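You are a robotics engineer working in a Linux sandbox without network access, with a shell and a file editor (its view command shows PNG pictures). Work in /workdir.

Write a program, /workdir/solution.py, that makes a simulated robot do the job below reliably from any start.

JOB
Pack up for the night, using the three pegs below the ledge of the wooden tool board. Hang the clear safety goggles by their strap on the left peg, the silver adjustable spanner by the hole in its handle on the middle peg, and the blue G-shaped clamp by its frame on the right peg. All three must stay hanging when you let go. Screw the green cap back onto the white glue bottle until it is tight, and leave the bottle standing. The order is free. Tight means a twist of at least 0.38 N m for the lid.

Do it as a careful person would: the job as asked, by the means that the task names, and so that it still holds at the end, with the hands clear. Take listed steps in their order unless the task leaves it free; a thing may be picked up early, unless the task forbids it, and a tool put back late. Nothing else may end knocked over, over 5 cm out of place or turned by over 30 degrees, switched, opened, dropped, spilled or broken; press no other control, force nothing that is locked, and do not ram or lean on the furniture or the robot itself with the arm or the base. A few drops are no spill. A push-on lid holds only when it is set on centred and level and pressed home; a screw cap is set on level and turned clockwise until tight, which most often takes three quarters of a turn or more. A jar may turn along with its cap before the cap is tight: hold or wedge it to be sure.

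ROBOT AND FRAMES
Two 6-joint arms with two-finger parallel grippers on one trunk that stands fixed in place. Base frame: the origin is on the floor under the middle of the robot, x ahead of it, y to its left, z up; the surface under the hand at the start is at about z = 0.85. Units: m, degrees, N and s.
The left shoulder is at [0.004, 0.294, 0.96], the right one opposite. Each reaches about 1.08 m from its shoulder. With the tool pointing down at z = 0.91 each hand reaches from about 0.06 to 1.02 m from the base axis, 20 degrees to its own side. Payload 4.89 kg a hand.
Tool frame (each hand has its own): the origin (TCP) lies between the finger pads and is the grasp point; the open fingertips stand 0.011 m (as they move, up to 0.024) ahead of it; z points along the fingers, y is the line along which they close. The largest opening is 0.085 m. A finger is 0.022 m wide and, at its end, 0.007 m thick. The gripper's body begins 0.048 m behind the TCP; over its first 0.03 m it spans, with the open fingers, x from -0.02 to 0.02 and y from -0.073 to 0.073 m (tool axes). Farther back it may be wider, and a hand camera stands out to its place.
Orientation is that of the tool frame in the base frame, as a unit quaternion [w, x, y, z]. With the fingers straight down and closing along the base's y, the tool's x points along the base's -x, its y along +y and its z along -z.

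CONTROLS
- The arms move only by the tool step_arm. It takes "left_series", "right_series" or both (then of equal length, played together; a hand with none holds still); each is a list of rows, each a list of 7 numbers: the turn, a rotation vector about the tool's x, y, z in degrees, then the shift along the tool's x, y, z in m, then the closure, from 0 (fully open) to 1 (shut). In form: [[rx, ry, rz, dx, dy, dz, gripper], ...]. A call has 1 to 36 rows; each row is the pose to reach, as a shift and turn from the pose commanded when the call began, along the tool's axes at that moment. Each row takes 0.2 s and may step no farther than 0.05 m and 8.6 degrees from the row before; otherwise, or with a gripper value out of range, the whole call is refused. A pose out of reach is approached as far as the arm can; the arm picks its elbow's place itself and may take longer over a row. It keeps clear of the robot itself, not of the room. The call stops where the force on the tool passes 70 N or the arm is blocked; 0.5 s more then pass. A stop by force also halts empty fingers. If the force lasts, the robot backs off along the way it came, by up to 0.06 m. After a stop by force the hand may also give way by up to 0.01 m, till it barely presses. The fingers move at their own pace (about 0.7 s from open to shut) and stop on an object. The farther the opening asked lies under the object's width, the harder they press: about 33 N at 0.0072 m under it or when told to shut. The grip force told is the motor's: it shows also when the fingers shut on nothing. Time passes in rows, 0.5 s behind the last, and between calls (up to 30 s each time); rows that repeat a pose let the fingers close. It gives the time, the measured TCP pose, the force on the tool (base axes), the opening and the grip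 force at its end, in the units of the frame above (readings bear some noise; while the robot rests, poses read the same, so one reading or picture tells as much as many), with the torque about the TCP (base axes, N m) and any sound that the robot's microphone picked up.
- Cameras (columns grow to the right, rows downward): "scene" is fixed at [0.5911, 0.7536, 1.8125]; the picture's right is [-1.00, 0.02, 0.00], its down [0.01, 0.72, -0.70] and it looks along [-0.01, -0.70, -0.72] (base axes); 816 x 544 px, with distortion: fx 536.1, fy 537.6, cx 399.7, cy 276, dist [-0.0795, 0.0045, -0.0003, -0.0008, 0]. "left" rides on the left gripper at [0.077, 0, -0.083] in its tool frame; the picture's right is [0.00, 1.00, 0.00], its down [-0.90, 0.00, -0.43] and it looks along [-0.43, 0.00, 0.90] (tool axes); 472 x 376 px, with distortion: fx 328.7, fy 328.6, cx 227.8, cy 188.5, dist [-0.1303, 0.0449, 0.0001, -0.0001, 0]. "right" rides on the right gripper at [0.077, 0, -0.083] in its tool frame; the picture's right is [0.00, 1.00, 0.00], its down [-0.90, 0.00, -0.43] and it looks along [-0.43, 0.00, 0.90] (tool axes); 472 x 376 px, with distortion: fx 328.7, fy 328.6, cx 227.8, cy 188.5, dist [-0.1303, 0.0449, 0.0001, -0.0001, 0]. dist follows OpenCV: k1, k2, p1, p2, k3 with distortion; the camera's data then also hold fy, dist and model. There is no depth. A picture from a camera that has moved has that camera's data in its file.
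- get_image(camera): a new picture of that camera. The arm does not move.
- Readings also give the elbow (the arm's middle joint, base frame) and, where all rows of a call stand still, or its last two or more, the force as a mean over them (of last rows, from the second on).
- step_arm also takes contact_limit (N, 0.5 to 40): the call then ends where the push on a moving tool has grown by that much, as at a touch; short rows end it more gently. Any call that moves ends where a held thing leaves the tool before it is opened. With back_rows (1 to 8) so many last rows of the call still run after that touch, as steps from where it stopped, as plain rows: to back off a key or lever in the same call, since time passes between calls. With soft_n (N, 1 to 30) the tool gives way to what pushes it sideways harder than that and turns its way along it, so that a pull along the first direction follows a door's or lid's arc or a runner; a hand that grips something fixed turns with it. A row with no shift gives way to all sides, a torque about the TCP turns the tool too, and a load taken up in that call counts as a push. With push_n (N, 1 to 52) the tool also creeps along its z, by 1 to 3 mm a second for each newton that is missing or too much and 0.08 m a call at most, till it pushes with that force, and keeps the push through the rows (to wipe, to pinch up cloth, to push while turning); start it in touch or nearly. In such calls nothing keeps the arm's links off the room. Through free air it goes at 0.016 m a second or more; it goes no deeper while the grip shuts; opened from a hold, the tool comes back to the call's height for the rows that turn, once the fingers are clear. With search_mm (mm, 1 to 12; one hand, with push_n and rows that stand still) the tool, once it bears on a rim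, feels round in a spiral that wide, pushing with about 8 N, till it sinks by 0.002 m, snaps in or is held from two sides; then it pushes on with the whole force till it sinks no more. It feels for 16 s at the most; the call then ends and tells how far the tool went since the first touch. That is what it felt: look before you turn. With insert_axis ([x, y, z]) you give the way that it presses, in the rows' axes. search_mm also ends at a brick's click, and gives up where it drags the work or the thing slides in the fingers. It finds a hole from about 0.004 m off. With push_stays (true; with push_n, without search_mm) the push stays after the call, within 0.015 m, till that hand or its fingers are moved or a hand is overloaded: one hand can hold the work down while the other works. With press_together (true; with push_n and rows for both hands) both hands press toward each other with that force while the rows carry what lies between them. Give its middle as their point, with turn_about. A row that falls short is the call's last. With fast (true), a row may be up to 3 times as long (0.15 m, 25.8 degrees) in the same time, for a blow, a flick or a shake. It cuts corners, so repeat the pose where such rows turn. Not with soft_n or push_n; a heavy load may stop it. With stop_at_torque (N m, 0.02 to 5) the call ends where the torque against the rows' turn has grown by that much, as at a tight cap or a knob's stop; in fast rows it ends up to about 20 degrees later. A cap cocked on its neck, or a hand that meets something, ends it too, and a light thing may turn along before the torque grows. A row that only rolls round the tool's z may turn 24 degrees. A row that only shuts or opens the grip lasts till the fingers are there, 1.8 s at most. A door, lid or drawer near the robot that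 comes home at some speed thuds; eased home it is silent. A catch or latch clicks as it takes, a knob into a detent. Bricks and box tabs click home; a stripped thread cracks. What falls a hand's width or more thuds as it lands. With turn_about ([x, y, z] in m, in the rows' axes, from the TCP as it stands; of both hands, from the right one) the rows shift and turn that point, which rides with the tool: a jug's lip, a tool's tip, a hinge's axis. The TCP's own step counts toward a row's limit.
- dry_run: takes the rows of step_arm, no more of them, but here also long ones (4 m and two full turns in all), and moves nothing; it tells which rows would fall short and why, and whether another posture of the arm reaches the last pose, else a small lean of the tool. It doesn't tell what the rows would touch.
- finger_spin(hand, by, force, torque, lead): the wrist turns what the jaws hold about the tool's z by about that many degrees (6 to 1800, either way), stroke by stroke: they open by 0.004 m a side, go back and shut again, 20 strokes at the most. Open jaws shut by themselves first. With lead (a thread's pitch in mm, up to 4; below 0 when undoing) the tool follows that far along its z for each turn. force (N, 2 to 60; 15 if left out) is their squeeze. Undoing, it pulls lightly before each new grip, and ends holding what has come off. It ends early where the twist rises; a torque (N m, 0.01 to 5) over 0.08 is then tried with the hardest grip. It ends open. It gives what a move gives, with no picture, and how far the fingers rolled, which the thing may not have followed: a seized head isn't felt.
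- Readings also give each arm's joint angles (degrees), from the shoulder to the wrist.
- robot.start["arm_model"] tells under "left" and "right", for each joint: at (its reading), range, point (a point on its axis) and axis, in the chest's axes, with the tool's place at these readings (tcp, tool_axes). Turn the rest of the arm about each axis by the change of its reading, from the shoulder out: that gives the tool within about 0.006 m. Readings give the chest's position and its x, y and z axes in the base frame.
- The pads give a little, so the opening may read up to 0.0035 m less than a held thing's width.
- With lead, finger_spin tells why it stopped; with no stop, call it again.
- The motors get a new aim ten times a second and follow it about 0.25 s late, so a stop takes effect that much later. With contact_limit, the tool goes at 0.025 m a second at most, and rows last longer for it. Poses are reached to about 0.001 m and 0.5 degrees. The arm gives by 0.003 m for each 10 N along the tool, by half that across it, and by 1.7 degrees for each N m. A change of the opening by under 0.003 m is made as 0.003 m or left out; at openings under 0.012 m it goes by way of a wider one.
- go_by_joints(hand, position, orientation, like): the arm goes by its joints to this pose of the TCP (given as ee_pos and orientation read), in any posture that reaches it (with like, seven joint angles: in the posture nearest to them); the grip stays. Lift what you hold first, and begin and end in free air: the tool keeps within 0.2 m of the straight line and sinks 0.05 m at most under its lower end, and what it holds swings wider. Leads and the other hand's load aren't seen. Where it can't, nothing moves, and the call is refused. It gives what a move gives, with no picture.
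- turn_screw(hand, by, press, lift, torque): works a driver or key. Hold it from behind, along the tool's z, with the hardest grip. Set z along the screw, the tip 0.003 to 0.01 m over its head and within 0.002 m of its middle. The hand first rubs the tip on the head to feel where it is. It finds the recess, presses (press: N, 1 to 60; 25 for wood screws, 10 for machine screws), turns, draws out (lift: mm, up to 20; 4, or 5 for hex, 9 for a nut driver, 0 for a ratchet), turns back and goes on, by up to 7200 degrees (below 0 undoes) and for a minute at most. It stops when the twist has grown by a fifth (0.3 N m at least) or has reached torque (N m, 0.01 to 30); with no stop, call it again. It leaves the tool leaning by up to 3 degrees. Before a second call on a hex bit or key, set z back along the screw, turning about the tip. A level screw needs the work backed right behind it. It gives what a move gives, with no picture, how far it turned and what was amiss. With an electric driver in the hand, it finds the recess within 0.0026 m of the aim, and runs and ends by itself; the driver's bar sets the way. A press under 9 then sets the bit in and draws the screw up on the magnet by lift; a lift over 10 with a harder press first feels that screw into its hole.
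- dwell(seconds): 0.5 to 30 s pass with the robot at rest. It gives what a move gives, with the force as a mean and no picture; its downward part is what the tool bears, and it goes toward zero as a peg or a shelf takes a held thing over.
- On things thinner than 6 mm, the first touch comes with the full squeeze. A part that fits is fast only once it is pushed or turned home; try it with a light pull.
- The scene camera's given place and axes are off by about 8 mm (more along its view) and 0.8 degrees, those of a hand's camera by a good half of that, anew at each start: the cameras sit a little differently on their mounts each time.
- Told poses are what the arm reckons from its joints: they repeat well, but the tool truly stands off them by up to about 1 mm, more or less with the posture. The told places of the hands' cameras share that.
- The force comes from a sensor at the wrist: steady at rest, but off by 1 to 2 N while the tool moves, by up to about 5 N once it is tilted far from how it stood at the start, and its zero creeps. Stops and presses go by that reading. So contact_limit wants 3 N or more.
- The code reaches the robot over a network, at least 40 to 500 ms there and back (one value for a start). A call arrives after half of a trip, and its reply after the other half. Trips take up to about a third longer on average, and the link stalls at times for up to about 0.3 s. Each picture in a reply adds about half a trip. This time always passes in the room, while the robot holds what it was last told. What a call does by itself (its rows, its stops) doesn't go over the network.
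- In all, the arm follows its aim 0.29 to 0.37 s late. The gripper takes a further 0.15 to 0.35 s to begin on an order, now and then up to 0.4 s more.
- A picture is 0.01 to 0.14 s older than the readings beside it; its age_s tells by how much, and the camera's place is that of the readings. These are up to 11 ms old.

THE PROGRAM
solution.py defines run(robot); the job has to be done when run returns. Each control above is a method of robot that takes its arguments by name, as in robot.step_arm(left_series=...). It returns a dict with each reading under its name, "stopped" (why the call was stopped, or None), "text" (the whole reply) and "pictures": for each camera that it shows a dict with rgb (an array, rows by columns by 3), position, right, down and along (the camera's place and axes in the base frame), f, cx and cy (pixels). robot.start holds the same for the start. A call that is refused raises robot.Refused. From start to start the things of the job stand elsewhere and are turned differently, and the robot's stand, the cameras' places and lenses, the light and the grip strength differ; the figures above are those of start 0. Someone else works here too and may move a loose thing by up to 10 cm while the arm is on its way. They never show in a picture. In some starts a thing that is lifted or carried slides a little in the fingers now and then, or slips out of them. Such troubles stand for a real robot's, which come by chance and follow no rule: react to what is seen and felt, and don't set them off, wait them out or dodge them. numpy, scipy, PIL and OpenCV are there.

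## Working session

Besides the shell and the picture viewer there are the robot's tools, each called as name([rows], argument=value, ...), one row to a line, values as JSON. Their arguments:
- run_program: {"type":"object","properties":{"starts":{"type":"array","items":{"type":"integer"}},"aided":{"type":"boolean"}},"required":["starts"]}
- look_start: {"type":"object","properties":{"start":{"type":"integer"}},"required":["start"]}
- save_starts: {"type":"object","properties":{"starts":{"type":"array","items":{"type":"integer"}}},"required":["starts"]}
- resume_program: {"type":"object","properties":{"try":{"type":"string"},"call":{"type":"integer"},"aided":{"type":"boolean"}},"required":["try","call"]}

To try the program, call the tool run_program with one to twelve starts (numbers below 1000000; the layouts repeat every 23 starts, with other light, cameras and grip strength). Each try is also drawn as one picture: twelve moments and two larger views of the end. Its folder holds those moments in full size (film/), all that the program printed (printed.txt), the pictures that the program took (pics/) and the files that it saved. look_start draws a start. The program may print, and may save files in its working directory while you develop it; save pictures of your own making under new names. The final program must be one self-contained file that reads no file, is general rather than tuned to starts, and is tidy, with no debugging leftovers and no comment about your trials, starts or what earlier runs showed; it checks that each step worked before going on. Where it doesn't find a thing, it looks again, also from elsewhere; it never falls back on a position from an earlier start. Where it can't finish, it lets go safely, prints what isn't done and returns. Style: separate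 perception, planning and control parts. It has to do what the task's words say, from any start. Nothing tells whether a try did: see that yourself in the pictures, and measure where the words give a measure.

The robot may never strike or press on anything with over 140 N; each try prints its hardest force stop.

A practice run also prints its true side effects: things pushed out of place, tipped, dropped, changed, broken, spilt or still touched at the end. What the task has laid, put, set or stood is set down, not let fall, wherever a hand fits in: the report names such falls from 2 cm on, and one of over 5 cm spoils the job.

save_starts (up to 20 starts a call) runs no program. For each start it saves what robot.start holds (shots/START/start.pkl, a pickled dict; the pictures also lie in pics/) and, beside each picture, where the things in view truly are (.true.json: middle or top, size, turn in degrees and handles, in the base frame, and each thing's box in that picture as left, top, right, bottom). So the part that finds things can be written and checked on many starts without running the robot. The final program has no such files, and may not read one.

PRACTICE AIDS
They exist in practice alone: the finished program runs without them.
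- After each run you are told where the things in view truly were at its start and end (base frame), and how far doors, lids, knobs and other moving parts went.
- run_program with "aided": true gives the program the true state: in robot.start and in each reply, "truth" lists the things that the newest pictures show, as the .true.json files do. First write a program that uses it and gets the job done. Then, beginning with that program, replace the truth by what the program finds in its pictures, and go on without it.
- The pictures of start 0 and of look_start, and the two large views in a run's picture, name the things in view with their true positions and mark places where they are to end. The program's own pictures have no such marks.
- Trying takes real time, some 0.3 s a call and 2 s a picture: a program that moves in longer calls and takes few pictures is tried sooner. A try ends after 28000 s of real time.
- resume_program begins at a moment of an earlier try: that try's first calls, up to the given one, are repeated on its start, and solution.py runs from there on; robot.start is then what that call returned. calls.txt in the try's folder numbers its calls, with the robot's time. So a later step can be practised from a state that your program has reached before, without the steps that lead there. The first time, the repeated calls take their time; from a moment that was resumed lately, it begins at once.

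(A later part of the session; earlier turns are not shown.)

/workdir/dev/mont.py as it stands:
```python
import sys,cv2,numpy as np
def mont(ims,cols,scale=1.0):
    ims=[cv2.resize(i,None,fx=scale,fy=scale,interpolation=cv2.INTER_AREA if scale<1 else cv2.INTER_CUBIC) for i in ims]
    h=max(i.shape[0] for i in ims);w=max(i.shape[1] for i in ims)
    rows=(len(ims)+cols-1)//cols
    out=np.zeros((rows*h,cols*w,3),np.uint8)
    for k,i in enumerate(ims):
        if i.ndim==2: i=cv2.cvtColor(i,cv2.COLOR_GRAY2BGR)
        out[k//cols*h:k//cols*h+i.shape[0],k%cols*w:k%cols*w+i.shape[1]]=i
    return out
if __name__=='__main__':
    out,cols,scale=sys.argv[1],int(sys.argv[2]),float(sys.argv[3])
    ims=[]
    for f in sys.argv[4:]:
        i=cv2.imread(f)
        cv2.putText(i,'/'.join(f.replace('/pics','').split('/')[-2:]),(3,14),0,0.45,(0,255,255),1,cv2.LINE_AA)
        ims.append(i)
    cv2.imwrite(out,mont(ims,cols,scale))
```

```bash
cd /workdir && python3 dev/summ.py 026; for s in 200 208 209; do echo == $s; grep -E ' (seat|searched|turned|closed|took|touch|found cap|still cap|neck) ' runs/026_start$s/log.txt | cut -c1-110 | head -30; done; ls runs/026_start209
```

```text
start200 ca29.4 bo58.9 seat-2 srch(7,1,-2) <<c96 v27 the cap would not go over the neck>> ca29.1 bo58.2 seat-16 srch(0,-0,-16) turn253 tw3:0.55
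start201 ca29.6 bo57.6 seat-7 turn566 tw3:0.56
start202 bo59.1 aside20 ca29.1 bo59.1 seat4 srch(4,-2,-6) <<c113 v31 the cap would not go over the neck>> ca28.8 bo59.1 seat-9 turn256 tw3:0.58
start203 ca29.1 bo58.2 seat4 srch(-5,-0,-7) <<c85 v27 injected>> <<c115 v27 the cap does not get tight>> turn0 tw34:0.54
start204 sp21.1 went3/0.0 went29/0.0 low(1,1,-28) H0.81/-41 | turn0 tw0:0.00
start205 go5.2 <<c56 v21 thud>> <<c58 v21 the goggles slipped out of the fingers>> <<c97 v38 there is no sign of the goggles>> <<c141 v57 there is no sign of the goggles>> <<c173 v70 thud, thud>> <<c185 v76 there is no sign of the goggles>> <<c227 v94 there is no sign of the goggles>> <<c271 v113 there is no sign of the goggles>> <<c311 v130 there is no sign of the goggles>> <<c355 v149 there is no sign of the goggles>> <<c399 v168 there is no sign of the goggles>> <<c441 v186 there is no sign of the goggles>> turn0 tw0:0.00
start206 [v22 still sp 0.59] sp21.3 <<c57 v22 thud>> <<c59 v22 the spanner slipped out of the fingers>> [v29 still sp 0.68] sp21.3 <<c84 v29 thud>> <<c86 v29 the spanner slipped out of the fingers>> sp21.7 went3/0.0 went30/0.0 low(-2,0,-30) H0.91/-40 | turn0 tw0:0.00
start207 cl22.4 <<c58 v22 thud>> <<c60 v22 the clamp slipped out of the fingers>> bo59.2 aside45 cl21.6 <<c103 v33 thud>> <<c105 v33 the clamp slipped out of the fingers>> bo59.2 aside45 cl22.4 low(-1,-1,-38) H0.97/-36 | turn0 tw0:0.00
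start208 ca29.3 <<c62 v22 the cap slipped out of the fingers>> ca29.3 <<c91 v29 thud>> <<c93 v29 the cap slipped out of the fingers>> ca29.3 bo59.3 seat-14 srch(0,-1,-14) turn253 tw3:0.58
start209 ca29.6 <<c60 v22 thud>> <<c62 v22 the cap slipped out of the fingers>> ca29.1 bo58.9 seat-15 srch(1,3,-14) turn252 tw3:0.54
== 200
c41 t76 v18 found cap 1.4282 False @[ 0.3787 -0.2503  0.8499] 0.0
c46 t112 v20 still cap 1.0000 0.0009 @[ 0.3782 -0.2496  0.8499] 0.0
c48 t115 v21 still cap 1.0000 0.0005 @[ 0.3787 -0.2498  0.8499] 0.0
c50 t117 v22 still cap 1.0000 0.0007 @[ 0.3787 -0.2491  0.8499] 0.0
c52 t122 v22 touch cap True [ 0.0003  0.0005 -0.0003]
c58 t132 v22 took cap 0.0294 29.9000
c69 t155 v25 took bottle 0.0589
c72 t162 v26 neck 1.0000 @[ 0.5281 -0.26    0.8499] 0.0
c76 t170 v27 neck 1.0000 @[ 0.527  -0.2604  0.8499] 0.0
c79 t177 v27 seat [ 0.0006 -0.0002 -0.0017]
c80 t194 v27 searched [ 0.0069  0.0007 -0.0018]
c103 t254 v29 still cap 1.0000 0.0077 @[ 0.3725 -0.2534  0.8491] 0.1
c105 t257 v30 still cap 1.0000 0.0003 @[ 0.3727 -0.2534  0.8491] 0.1
c107 t259 v31 still cap 1.0000 0.0001 @[ 0.3727 -0.2533  0.8491] 0.1
c109 t264 v31 touch cap True [0.0003 0.0001 0.0002]
c114 t273 v31 took cap 0.0291 30.0000
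c125 t295 v34 took bottle 0.0582
c128 t302 v35 neck 1.0000 @[ 0.5269 -0.2601  0.8499] 0.0
c132 t310 v36 neck 1.0000 @[ 0.526  -0.2601  0.8499] 0.0
c135 t319 v36 seat [ 0.0001  0.0004 -0.0155]
c136 t336 v36 searched [ 0.0002 -0.     -0.0155]
c141 t347 v36 turned 159.7000 False [ 0.0008  0.0004 -0.002 ]
c142 t350 v36 turned 253.1000 True [ 0.0002  0.     -0.0027]
c159 t380 v37 closed 1.0000
== 208
c41 t73 v18 found cap 1.3454 False @[ 0.3316 -0.1501  0.8502] 0.0
c46 t109 v20 still cap 1.0000 0.0012 @[ 0.3304 -0.1499  0.8502] 0.0
c48 t111 v21 still cap 1.0000 0.0004 @[ 0.3308 -0.1498  0.8502] 0.0
c50 t113 v22 still cap 1.0000 0.0004 @[ 0.3306 -0.1494  0.8502] 0.0
c52 t118 v22 touch cap True [-0.0006  0.0001 -0.0008]
c57 t128 v22 took cap 0.0293 40.6000
c71 t146 v25 found cap 1.3991 False @[ 0.3313 -0.149   0.8502] 0.0
c77 t162 v27 still cap 1.0000 0.0012 @[ 0.3316 -0.1501  0.8502] 0.0
c79 t165 v28 still cap 1.0000 0.0001 @[ 0.3316 -0.1503  0.8502] 0.0
c81 t167 v29 still cap 0.9600 0.0001 @[ 0.3315 -0.1503  0.8502] 0.0
c83 t172 v29 touch cap True [-0.0001  0.0001 -0.0009]
c88 t180 v29 took cap 0.0293 40.9000
c101 t197 v32 found cap 1.3826 False @[ 0.3323 -0.1528  0.8502] 0.0
c106 t207 v34 still cap 1.0000 0.0022 @[ 0.3318 -0.1506  0.8502] 0.0
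c108 t210 v35 still cap 1.0000 0.0000 @[ 0.3318 -0.1506  0.8502] 0.0
c110 t211 v36 still cap 1.0000 0.0005 @[ 0.332  -0.1502  0.8502] 0.0
c112 t216 v36 touch cap True [ 0.0004 -0.0002 -0.0005]
c117 t224 v36 took cap 0.0293 40.3000
c128 t247 v39 took bottle 0.0593
c131 t252 v40 neck 1.0000 @[ 0.4777 -0.2112  0.8502] 0.0
c135 t260 v41 neck 1.0000 @[ 0.4766 -0.2124  0.8502] 0.0
c138 t269 v41 seat [-0.0002  0.0003 -0.0136]
c139 t286 v41 searched [ 0.0005 -0.0006 -0.0137]
c144 t297 v41 turned 159.7000 False [-0.0013  0.0002 -0.0018]
c145 t300 v41 turned 253.2000 True [-0.0005  0.001  -0.0028]
c162 t327 v42 closed 1.0000
== 209
c41 t90 v18 found cap 1.4305 False @[ 0.3287 -0.2005  0.85  ] 0.0
c46 t131 v20 still cap 1.0000 0.0003 @[ 0.3286 -0.2008  0.85  ] 0.0
c48 t134 v21 still cap 1.0000 0.0003 @[ 0.3285 -0.2011  0.85  ] 0.0
c50 t137 v22 still cap 0.9310 0.0003 @[ 0.3285 -0.2008  0.85  ] 0.0
c52 t143 v22 touch cap True [ 0.0007  0.0004 -0.0003]
c57 t154 v22 took cap 0.0296 36.8000
c71 t175 v25 found cap 1.4790 False @[ 0.3277 -0.2014  0.85  ] 0.0
c76 t186 v27 still cap 1.0000 0.0007 @[ 0.3283 -0.2017  0.85  ] 0.0
c78 t189 v28 still cap 1.0000 0.0002 @[ 0.3284 -0.2019  0.85  ] 0.0
c80 t192 v29 still cap 0.9655 0.0003 @[ 0.3281 -0.202   0.85  ] 0.0
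c82 t198 v29 touch cap True [ 0.0008 -0.0005 -0.0003]
c87 t209 v29 took cap 0.0291 36.5000
c98 t236 v32 took bottle 0.0589
c101 t239 v33 neck 1.0000 @[ 0.3406 -0.0959  0.85  ] 0.0
c105 t249 v34 neck 1.0000 @[ 0.3397 -0.0969  0.85  ] 0.0
c108 t260 v34 seat [-0.      0.0002 -0.0146]
c109 t278 v34 searched [ 0.0011  0.0032 -0.0143]
c114 t291 v34 turned 160.2000 False [-0.0003 -0.0001 -0.0019]
c115 t295 v34 turned 252.1000 True [-0.0006  0.0002 -0.0033]
c132 t328 v35 closed 1.0000
calls.txt
film
film.png
log.txt
pics
poses.pkl
printed.txt
solution.py
v001.pkl
v002.pkl
v003.pkl
v004.pkl
v005.pkl
v006.pkl
v007.pkl
v008.pkl
v009.pkl
v010.pkl
v011.pkl
v012.pkl
v013.pkl
v014.pkl
v015.pkl
v016.pkl
v017.pkl
v018.pkl
v019.pkl
v020.pkl
v021.pkl
v022.pkl
v023.pkl
v024.pkl
v025.pkl
v026.pkl
v027.pkl
v028.pkl
v029.pkl
v030.pkl
v031.pkl
v032.pkl
v033.pkl
v034.pkl
v035.pkl
```

```bash
cd /workdir && for r in 015 016 021; do python3 dev/summ.py $r | sed -E 's/^(start[0-9]+).* (seat.*)$/\1 \2/' | cut -c1-100; done; grep -n -E 'c1(0[0-9]|1[0-9]) ' runs/026_start209/log.txt | cut -c1-150 | head -5; sed -n '100,112p' runs/026_start209/calls.txt | cut -c1-200
```

```text
start1 seat-0 srch(-2,1,-10) turn253 tw3:0.57
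start11 seat-13 turn253 tw3:0.58
start14 seat-9 turn253 tw3:0.55
start16 seat-11 turn253 tw3:0.55
start21 seat-12 turn251 tw4:0.63
start3 seat-0 srch(-2,1,-10) turn253 tw3:0.57
start4 seat-8 turn314 tw4:0.60
start7 seat-9 turn253 tw3:0.55
start8 seat-0 srch(-1,0,-10) turn253 tw4:0.57
start9 seat-9 turn252 tw3:0.53
start102 seat-10 turn253 tw3:0.57
start106 seat-9 turn252 tw3:0.57
start110 seat-10 turn252 tw3:0.57
start112 seat-10 turn252 tw3:0.55
start113 seat-9 turn252 tw6:0.58
start117 seat-10 turn252 tw3:0.54
start118 seat-10 turn252 tw3:0.55
start119 seat-4 srch(-0,0,-14) turn252 tw4:0.62
start120 seat-10 turn253 tw3:0.55
start122 seat-9 turn252 tw3:0.56
start128 seat-10 turn253 tw3:0.54
start130 <<c70 v30 the fingers did not come down on the bench round t>> <<c83 v33 the fingers did no
start130 seat-9 turn253 tw3:0.58
start225 seat-9 turn252 tw3:0.54
start227 seat-10 turn252 tw4:0.61
start230 seat-9 turn253 tw3:0.57
start233 seat-9 turn254 tw3:0.54
start238 seat-3 srch(-3,0,-13) turn252 tw4:0.53
start239 seat-10 turn253 tw3:0.55
start247 seat-9 turn252 tw3:0.55
start265 seat-10 turn253 tw3:0.54
start267 seat-16 turn253 tw3:0.56
start269 seat-12 turn253 tw2:0.58
start277 seat-0 srch(1,-0,-10) turn252 tw2:0.56
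43:c101 t239 v33 neck 1.0000 @[ 0.3406 -0.0959  0.85  ] 0.0
44:c102 t246 v33    truth lid [ 342.  -97. 1080.   49.    1.]
45:c103 t248 v33    truth lid [ 341.  -98. 1081.   66.    0.]
46:c105 t249 v34 neck 1.0000 @[ 0.3397 -0.0969  0.85  ] 0.0
47:c106 t252 v34    truth lid [ 341.  -96. 1043.   65.    0.]
100 238.8 s step_arm
101 239.2 s get_image
102 246.2 s step_arm
103 247.9 s step_arm
104 249.2 s step_arm
105 249.7 s get_image
106 251.6 s step_arm
107 252.9 s step_arm
108 259.8 s step_arm
109 277.6 s step_arm
110 280.4 s step_arm
111 282.1 s step_arm
112 283.5 s step_arm
```

```bash
cd /workdir && cat dev/lib.py dev/recorder.py
```

```text
import glob,pickle,sys,json,os,time
sys.path.insert(0,'/workdir/dev')
from mont import mont
for f in sorted(glob.glob('/workdir/src/[0-9]*.py')): exec(compile(open(f).read(),f,'exec'))
np.set_printoptions(precision=4,suppress=True,linewidth=200)
def load(path):
    r=pickle.load(open(path,'rb'));return View(list(r['pictures'].values())[0],r.get('mount',np.eye(4)))
SURV=[0,1,2,3,5,7,9,10,14,16,17,22]
def truth(s):
    out={}
    for c in ('scene','left','right'):
        for o in json.load(open(f'/workdir/shots/{s%23}/pics/000_{c}.true.json'))['things']: out[o['name']]=o
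    return out
def save(ims,cols,scale=1,name='a'):
    cv2.imwrite(f'/workdir/v/{name}.png',mont([i[...,::-1] if i.ndim==3 else i for i in ims],cols,scale))
CAL=pickle.load(open('/workdir/dev/calib006.pkl','rb'))
def sviews(s,kind='b',hands=HANDS):
    out=[]
    for h in hands:
        for f in sorted(glob.glob(f'/workdir/runs/006_start{s}/{h}_{kind}?.pkl')):
            v=load(f);v.mount=CAL[(s,h)][0];out.append(v)
    return out
def true_pose(t,name):
    if name=='cap':
        o=t.get('lid');return None if o is None or o['centre'][2]>0.87 else pose(p=[*o['centre'][:2],0.85])
    o=t[{'spanner':'adjustable spanner','clamp':'g clamp','goggles':'safety goggles','bottle':'glue bottle'}[name]]
    O=pose(rot(Z,o['yaw']),[*o['centre'][:2],0.85])
    return O@{'spanner':pose(rot(Z,180),[-0.093,0,0.005]),'clamp':pose(p=[0.0685,0.0105,0.01]),'goggles':pose(rot(Z,90),[0,0.07,0.01]),'bottle':np.eye(4)}[name]
def err(T,G):
    if G is None: return '-'
    D=inverse(G)@T;return '%5.1f %5.1f %5.1f %6.1f'%(*(D[:3,3]*1000),np.degrees(np.arctan2(D[1,0],D[0,0])))
def room_shift(s):
    st=pickle.load(open(f'/workdir/shots/{s%23}/start.pkl','rb'));t=truth(s)
    for n,y in (('left',.25),('middle',0),('right',-.25)):
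        if n+' peg' in t:
            m=t[n+' peg'].get('top',t[n+' peg'].get('centre'));return round(m[0]-1.01,2),round(m[1]-y,2)
    if 'lid' in t and t['lid']['centre'][2]<0.87: return round(t['lid']['centre'][0]-0.33,2),round(t['lid']['centre'][1]+0.2,2)
    return {4:(0,0)}.get(s%23,(0,0))
def rv(run,k):
    """recorded view k of a run"""
    f=sorted(glob.glob(f"/workdir/runs/{run}*/v{k:03d}.pkl"),key=len)[0];r=pickle.load(open(f,'rb'));p=dict(r['picture']);p['rgb']=cv2.imdecode(p['png'],1)
    v=View(p,r['mount']);v.hand=r['hand'];v.truth=r['truth'];v.gap=r['gap'];return v
def rposes(run,k=None):
    P=pickle.load(open(sorted(glob.glob(f"/workdir/runs/{run}*/poses.pkl"),key=len)[0],'rb'));return [p for p in P if k is None or p[0]==k]
def draw(v,pts=None,scale=2,col=(255,0,0),im=None):
    if im is None: im=cv2.resize(v.rgb,None,fx=scale,fy=scale,interpolation=cv2.INTER_CUBIC)
    if pts is not None:
        for p in v.project(np.atleast_2d(pts)):
            if np.abs(p).max()<3000: cv2.circle(im,tuple(np.int32(np.round((p+0.5)*scale-0.5))),1,col,-1)
    return im
def crop(v,im,pt,half,scale):
    c=np.int32((v.project(pt)+0.5)*scale);im=cv2.copyMakeBorder(im,half,half,half,half,cv2.BORDER_CONSTANT);c=np.clip(c,0,[im.shape[1]-2*half,im.shape[0]-2*half]);return im[c[1]:c[1]+2*half,c[0]:c[0]+2*half]
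def show(run,ks,cols=3,scale=1):
    ims=[]
    for k in ks:
        v=rv(run,k);im=draw(v,None,2)
        for _,what,name,T in rposes(run,k):
            if isinstance(name,str) and name in SHAPES: draw(v,apply(T,SHAPES[name].outline.points),2,im=im)
        cv2.putText(im,str(k),(5,30),0,1,(255,255,0),2);ims.append(im)
    save(ims,cols,scale/2)
TN={'spanner':'adjustable spanner','clamp':'g clamp','goggles':'safety goggles','bottle':'glue bottle','cap':'lid'}
def vtruth(v): return {o['name']:o for o in (v.truth or []) if not(o['name']=='lid' and o['centre'][0]>0.8)}
def notes(run,what,name):
    return [(k,T) for k,w,n,T in rposes(run) if w==what and isinstance(n,str) and n==name]


import pickle, time
np.set_printoptions(precision=4, suppress=True, linewidth=250)
class Recorder:
    NAMES = ("safety goggles", "adjustable spanner", "g clamp", "glue bottle", "lid")
    def __init__(s, robot):
        s.r = robot; s.start = robot.start; s.Refused = robot.Refused; s.n = 0; s.k = 0; s.t = 0; s.f = open("log.txt", "w"); s.known = {}; s.poses = []; s.t0 = time.time()
        s.see(robot.start)
    def see(s, r):
        s.t = r.get("time_s", s.t)
        for o in r.get("truth") or []:
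            if o["name"] in s.NAMES and not (o["name"] == "lid" and o["centre"][0] > 0.85 and o["centre"][2] > 1.0):
                v = np.r_[np.array(o["centre"]) * 1000, o["yaw"], o["tilt"]]
                if o["name"] not in s.known or np.abs(v - s.known[o["name"]]).max() > 2.5:
                    s.known[o["name"]] = v; s.note("   truth", o["name"], v)
    def __getattr__(s, name):
        def call(**kw):
            r = getattr(s.r, name)(**kw); s.n += 1; s.see(r); s.last = r
            if name == "get_image": s.pic = r
            if r.get("stopped") and "changed by as much" not in r["stopped"]: s.note("   stopped", r["stopped"][:150])
            for k in r:
                if "sound" in k or "heard" in k: s.note("   sound", r[k])
            return r
        return call
    def keep(s, view, arm):
        s.k += 1
        p = dict(s.pic["pictures"][arm.hand]); p["png"] = cv2.imencode(".png", p.pop("rgb"))[1]
        pickle.dump(dict(picture=p, mount=arm.mount, hand=arm.hand, truth=s.pic.get("truth"), gap=arm.gap), open(f"v{s.k:03d}.pkl", "wb"))
    def note(s, *a, T=None, loud=False):
        line = f"c{s.n} t{s.t:.0f} v{s.k} " + " ".join(f"{x:.4f}" if isinstance(x, float) else str(x).replace("array", "").replace("\n", "") for x in a)
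        if T is not None:
            line += f" @{T[:3, 3]} {np.degrees(np.arctan2(T[1, 0], T[0, 0])):.1f}"
            s.poses.append((s.k, a[0], a[1], T)); pickle.dump(s.poses, open("poses.pkl", "wb"))
        print(line, file=s.f, flush=True)
        if loud: print(line[:150])
```

```bash
cd /workdir && cat src/10_geometry.py src/20_camera.py src/30_fit.py
```

```text
import itertools
from dataclasses import dataclass, field, replace

import cv2
import numpy as np
from scipy import ndimage, optimize
from scipy.spatial.distance import cdist
from scipy.spatial.transform import Rotation

X, Y, Z = np.eye(3)
HANDS = ("left", "right")


class Setback(Exception):
    """A step did not work out; the caller may try it again."""


class Slip(Setback):
    """A held thing has left the fingers."""


# ======================================================================================
# Geometry (poses are 4 x 4 matrices; metres and degrees)
# ======================================================================================

def unit(v):
    v = np.asarray(v, float)
    return v / np.linalg.norm(v)


def rot(axis, degrees):
    return cv2.Rodrigues(unit(axis) * np.radians(degrees))[0]


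def rotvec(R):
    return Rotation.from_matrix(R).as_rotvec()


def heading(degrees):
    return rot(Z, degrees) @ X


def pose(R=np.eye(3), p=(0, 0, 0)):
    T = np.eye(4)
    T[:3, :3], T[:3, 3] = R, p
    return T


def small_pose(v):
    """The pose made of the shift v[:3] and the rotation vector v[3:6] (radians)."""
    return pose(cv2.Rodrigues(np.asarray(v[3:6], float))[0], v[:3])


def frame(z, x, p):
    """The pose at p with the given z axis and its x axis as near to x as can be."""
    z = unit(z)
    y = unit(np.cross(z, x))
    return pose(np.c_[np.cross(y, z), y, z], p)


def inverse(T):
    return pose(T[:3, :3].T, -T[:3, :3].T @ T[:3, 3])


def apply(T, points):
    return np.asarray(points, float) @ T[:3, :3].T + T[:3, 3]


def shifted(T, by):
    return pose(T[:3, :3], T[:3, 3] + by)


def gap_between(A, B):
    """Distance and angle between two poses."""
    angle = np.degrees(np.linalg.norm(rotvec(A[:3, :3].T @ B[:3, :3])))
    return np.linalg.norm(A[:3, 3] - B[:3, 3]), angle


def straight(A, B, step, turn):
    """Poses from A (left out) to B, no more than step and turn apart."""
    distance, angle = gap_between(A, B)
    count = int(np.ceil(max(distance / step, angle / turn, 1)))
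    spin = rotvec(A[:3, :3].T @ B[:3, :3])
    return [pose(A[:3, :3] @ cv2.Rodrigues(spin * t)[0], A[:3, 3] + t * (B[:3, 3] - A[:3, 3]))
            for t in np.arange(1, count + 1) / count]


def circle(radius, count=32, centre=(0, 0, 0)):
    a = np.arange(count) * 2 * np.pi / count
    return np.c_[radius * np.cos(a), radius * np.sin(a), np.zeros(count)] + centre


def arc(centre, radii, start, end, count=12):
    """Points on a circle or an ellipse in the plane, from one angle to another."""
    a = np.radians(np.linspace(start, end, count))
    return np.c_[np.cos(a), np.sin(a)] * radii + centre


# ======================================================================================
# Perception: cameras
# ======================================================================================

# Where a hand's camera is meant to sit on its gripper; each real one sits a little off.
CAMERA_ON_TOOL = frame([-0.43, 0, 0.903], Y, [0.077, 0, -0.083])
FINGER_ROW = 245                # the hand's own fingers fill the picture below this row


class View:
    """One picture of a hand's camera, with the place it was taken from."""

    def __init__(self, picture, mount):
        self.rgb = picture["rgb"]
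        self.K = np.array([[picture["f"], 0, picture["cx"]],
                           [0, picture["fy"], picture["cy"]], [0, 0, 1.0]])
        self.dist = np.array(picture["dist"], float)
        self.told = frame(picture["along"], picture["right"], picture["position"])
        self.tool = self.told @ inverse(CAMERA_ON_TOOL)
        self.mount = mount
        self.images = {}
        self.burnt_out = cv2.erode(np.float32(self.rgb.min(-1) > 243), np.ones((5, 5)))

    def image(self, cue):
        if cue not in self.images:
            self.images[cue] = cue(self)
        return self.images[cue]

    @property
    def T(self):
        return self.told @ self.mount

    def normalised(self, pixels):
        pixels = np.asarray(pixels, float).reshape(-1, 1, 2)
        flat = cv2.undistortPointsIter(pixels, self.K, self.dist, None, None, (3, 20, 1e-6))
        return np.c_[flat.reshape(-1, 2), np.ones(len(pixels))]

    def rays(self, pixels):
        rays = self.normalised(pixels) @ self.T[:3, :3].T
        return rays / np.linalg.norm(rays, axis=1, keepdims=True)

    def depth(self, points):
        return (np.asarray(points) - self.T[:3, 3]) @ self.T[:3, 2]

    def project(self, points):
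        """The pixels of points; those behind or far beside the camera land off the picture."""
        local = apply(inverse(self.T), points)
        flat = local[..., :2] / np.maximum(local[..., 2:], 1e-4)
        r2 = np.minimum((flat * flat).sum(-1, keepdims=True), 2.0)
        bend = 1 + r2 * (self.dist[0] + r2 * (self.dist[1] + r2 * self.dist[4]))
        return flat * bend * np.diag(self.K)[:2] + self.K[:2, 2]

    def shows(self, points):
        """Which of the points lie in a part of the picture that can tell something."""
        pixels = self.project(points)
        inside = ((pixels > 2) & (pixels < [self.rgb.shape[1] - 3, FINGER_ROW])).all(-1)
        return inside & (self.sample(self.burnt_out, points) < 0.5)

    def on_plane(self, pixels, point, normal=Z):
        rays, origin = self.rays(pixels), self.T[:3, 3]
        return origin + rays * (((point - origin) @ normal) / (rays @ normal))[:, None]

    def sample(self, image, points):
        """The values of an image of this view where it shows the points."""
        pixels = self.project(points).astype(np.float32)
        grid = pixels.reshape(-1, pixels.shape[-2], 2)
        values = cv2.remap(image, grid, None, cv2.INTER_LINEAR, borderMode=cv2.BORDER_REPLICATE)
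        return values.reshape(pixels.shape[:-1] + image.shape[2:])


def triangulate(views, pixels):
    """The point seen at the pixels, and its worst miss in pixels."""
    A, b = np.zeros((3, 3)), np.zeros(3)
    for view, pixel in zip(views, pixels):
        ray = view.rays(pixel)[0]
        across = np.eye(3) - np.outer(ray, ray)
        A, b = A + across, b + across @ view.T[:3, 3]
    point = np.linalg.lstsq(A, b, rcond=None)[0]
    return point, max(np.linalg.norm(v.project(point) - p) for v, p in zip(views, pixels))


def match_features(views):
    """The marks that two views share: for each, the two views' indices and its directions there."""
    sift = cv2.SIFT_create(2000, contrastThreshold=0.01, enable_precise_upscale=True)
    found = []
    for view in views:
        points, codes = sift.detectAndCompute(cv2.cvtColor(view.rgb, cv2.COLOR_RGB2GRAY), None)
        directions = view.normalised([p.pt for p in points])
        found.append((directions / np.linalg.norm(directions, axis=1, keepdims=True), codes))
    indices, directions = [], []
    for i, j in itertools.combinations(range(len(views)), 2):
        for best, second in cv2.BFMatcher().knnMatch(found[i][1], found[j][1], k=2):
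            if best.distance < 0.8 * second.distance:
                indices.append((i, j))
                directions.append((found[i][0][best.queryIdx], found[j][0][best.trainIdx]))
    return np.array(indices), np.array(directions)


def calibrate(views, bench_guess):
    """How the camera truly sits on its mount, and the heights of the marks it sees on the bench.

    The two rays to a mark have to meet; for the marks on the bench, all at one height.
    """
    indices, directions = match_features(views)
    told = np.array([view.told for view in views])

    def meeting(v, used):
        """By how much the rays to each mark miss, at what height, and the sine of their angle."""
        cameras = (told @ small_pose(v))[indices[used]]
        first, second = np.einsum("nkij,nkj->kni", cameras[..., :3, :3], directions[used])
        base, across = cameras[:, 1, :3, 3] - cameras[:, 0, :3, 3], np.cross(first, second)
        sine = np.linalg.norm(across, axis=1)
        reach = (np.cross(base, second) * across).sum(1) / sine ** 2
        return (base * across).sum(1) / sine, cameras[:, 0, 2, 3] + reach * first[:, 2], sine

    def misses(v, used, on_bench):
        miss, height, sine = meeting(v, used)
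        return np.r_[miss, (sine * (height - v[6]))[on_bench[used]], 0.05 * v[:6]]

    v, everything = np.r_[np.zeros(6), bench_guess], np.ones(len(indices), bool)
    for limit in (0.03, 0.01, 0.004, 0.002, 0.0015):
        miss, height, _ = meeting(v, everything)
        used = (np.abs(miss) < limit) & (np.abs(height - bench_guess) < 0.2)
        near = height[used & (np.abs(height - bench_guess) < 0.012)]
        v[6] = max(near, key=lambda z: (np.abs(near - z) < 0.002).sum(), default=bench_guess)
        on_bench = used & (np.abs(height - v[6]) < 0.003) & (limit < 0.003)
        v = optimize.least_squares(misses, v, loss="cauchy", f_scale=limit / 4, x_scale=0.005,
                                   args=(used, on_bench)).x
    if used.sum() < 60:
        raise Setback("too few marks on the bench to calibrate the camera")
    return small_pose(v), meeting(v, on_bench)[1]


# ======================================================================================
# Perception: colour cues and outline fitting
# ======================================================================================

def log_colours(view, blur=0.7):
    return np.log(cv2.GaussianBlur(view.rgb.astype(np.float32), (0, 0), blur) + 10)


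def coolness(view, blur=0.7):
    """Blue against red: below 0 on wood, near 0 on bare metal, far above 0 on blue paint."""
    colours = log_colours(view, blur)
    return colours[..., 2] - colours[..., 0]


def blueness(view):
    colours = log_colours(view)
    return np.clip((colours[..., 2] - np.maximum(colours[..., 0], colours[..., 1])) + 0.2, 0, 0.5) * 2


def greenness(view):
    colours = log_colours(view)
    return np.clip(colours[..., 1] - np.maximum(colours[..., 0], colours[..., 2] - 0.1) + 0.1,
                   0, 0.4) * 2.5


def lightness(view):
    return log_colours(view).mean(-1)


def darkness(view):
    return -lightness(view)


def strap_cue(view):
    """Bands that are both bluer than what lies round them and darker in red."""
    def stands_out(image):
        return cv2.morphologyEx(image, cv2.MORPH_TOPHAT, np.ones((61, 61), np.uint8))

    both = np.minimum(stands_out(coolness(view)), stands_out(-log_colours(view)[..., 0]))
    return np.clip(both - 0.15, 0, 0.3) / 0.3


def contrast(view):
    """Two channels in which a metal's edge shows, be it by lightness or by colour."""
    return np.dstack([lightness(view), 3 * coolness(view)])


@dataclass
class Outline:
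    """Points on a thing's edge in its own frame, and the way out of the thing at each."""

    points: np.ndarray
    outward: np.ndarray
    ridge: bool = False         # the points run along the middle of a band instead

    @classmethod
    def along(cls, corners, spacing, z=0.0):
        """The outline along a polyline that has the thing to its left."""
        corners = np.asarray(corners, float)
        run = np.r_[0, np.cumsum(np.linalg.norm(np.diff(corners, axis=0), axis=1))]
        at = np.arange(spacing / 2, run[-1], spacing)
        points = np.stack([np.interp(at, run, c) for c in corners.T], -1)
        way = np.diff(corners, axis=0)[np.searchsorted(run, at) - 1]
        way /= np.linalg.norm(way, axis=1, keepdims=True)
        return cls(np.c_[points, np.full(len(at), z)], np.c_[way[:, 1], -way[:, 0], 0 * at])

    @classmethod
    def disc(cls, radius, count=36, centre=(0, 0, 0)):
        return cls(circle(radius, count, centre), circle(1, count))

    def __add__(self, other):
        return Outline(np.r_[self.points, other.points], np.r_[self.outward, other.outward])

    def inverted(self):
        return Outline(self.points, -self.outward)


def edge_strength(image, pixels, normals, offsets, ridge):
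    """How strong an edge, or a ridge, lies across each normal at each offset (pixels) along it.

    In an image of one channel only a fall is an edge; in one of several, any change.
    """
    def at(shift):
        grid = pixels[:, None] + normals[:, None] * (offsets + shift)[:, None]
        return cv2.remap(image, grid.astype(np.float32), None, cv2.INTER_LINEAR,
                         borderMode=cv2.BORDER_REPLICATE)

    if ridge:
        shifts = np.arange(-24, 24.1, 1.0)
        return sum(at(shift) * np.exp(-(shift / 10) ** 2) for shift in shifts) / 5
    fall = at(-1.0) - at(1.0)
    return np.linalg.norm(fall, axis=-1) if image.ndim == 3 else np.maximum(fall, 0)


def seen_outline(view, outline, T):
    """The pixels of an outline at pose T and its normals there."""
    pixels = view.project(apply(T, outline.points))
    along = view.project(apply(T, outline.points + 1e-4 * np.cross(Z, outline.outward))) - pixels
    out = view.project(apply(T, outline.points + 1e-4 * outline.outward)) - pixels
    normals = along[:, ::-1] * [1, -1]
    normals *= np.sign((normals * out).sum(1))[:, None]
    return pixels, normals / np.maximum(np.linalg.norm(normals, axis=1, keepdims=True), 1e-12)


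def tempered(misses, scale):
    """Misses for a least squares fit in which those far above the scale hardly count."""
    return np.sign(misses) * scale * np.sqrt(np.log1p((misses / scale) ** 2))


def outline_share(views, images, outline, T):
    """The share of the visible outline that lies on an edge which stands out from those near it."""
    offsets = np.array([-7, -5.5, -4, -1, -0.5, 0, 0.5, 1, 4, 5.5, 7]) * (4 if outline.ridge else 1)
    found = visible = 0
    for view, image in zip(views, images):
        strength = edge_strength(image, *seen_outline(view, outline, T), offsets, outline.ridge)
        beside = np.minimum(strength[:, :3].mean(1), strength[:, -3:].mean(1))
        shown = view.shows(apply(T, outline.points))
        found += (shown & (strength[:, 3:-3].max(1) > 0.06 + 2 * beside)).sum()
        visible += shown.sum()
    return found / max(visible, 15)


def fit_outline(views, cue, outline, T, slack, reaches=(6, 3, 2), pivot=None):
    """Move the pose T till the outline lies on edges of the cue in all the views.

    slack holds how far T is likely to be off, along (m) and about (degrees) the axes of the
    pivot, or its own. Returns the pose and the share of the visible outline that found an edge.
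    """
    images = [view.image(cue) for view in views]
    slack = np.r_[slack[:3], np.radians(slack[3:])]
    pivot = T if pivot is None else pivot

    def moved(v):
        return pivot @ small_pose(v * slack) @ inverse(pivot) @ T

    def misses(v):
        points = apply(moved(v), outline.points)
        return np.concatenate([((view.project(points) - pixels) * normals).sum(1)
                               for view, (pixels, normals) in zip(views, targets)])

    v = np.zeros(6)
    for reach in reaches:
        offsets = np.arange(-reach, reach + 0.01, 0.25)
        targets, visible, peaks = [], [], []
        for view, image in zip(views, images):
            pixels, normals = seen_outline(view, outline, moved(v))
            strength = edge_strength(image, pixels, normals, offsets, outline.ridge)
            best = (strength * np.exp(-0.3 * (offsets / reach) ** 2)).argmax(1)
            targets.append((pixels + normals * offsets[best, None], normals))
            visible.extend(view.shows(apply(moved(v), outline.points)))
            peaks.extend(strength[np.arange(len(best)), best])
        weights = np.clip(np.array(peaks) / 0.08 - 0.5, 0, 1) * visible
        scale = max(reach / 3, 0.7)
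        v = optimize.least_squares(lambda v: np.r_[tempered(weights * misses(v), scale), v], v,
                                   max_nfev=15).x
    return moved(v), outline_share(views, images, outline, moved(v))
```

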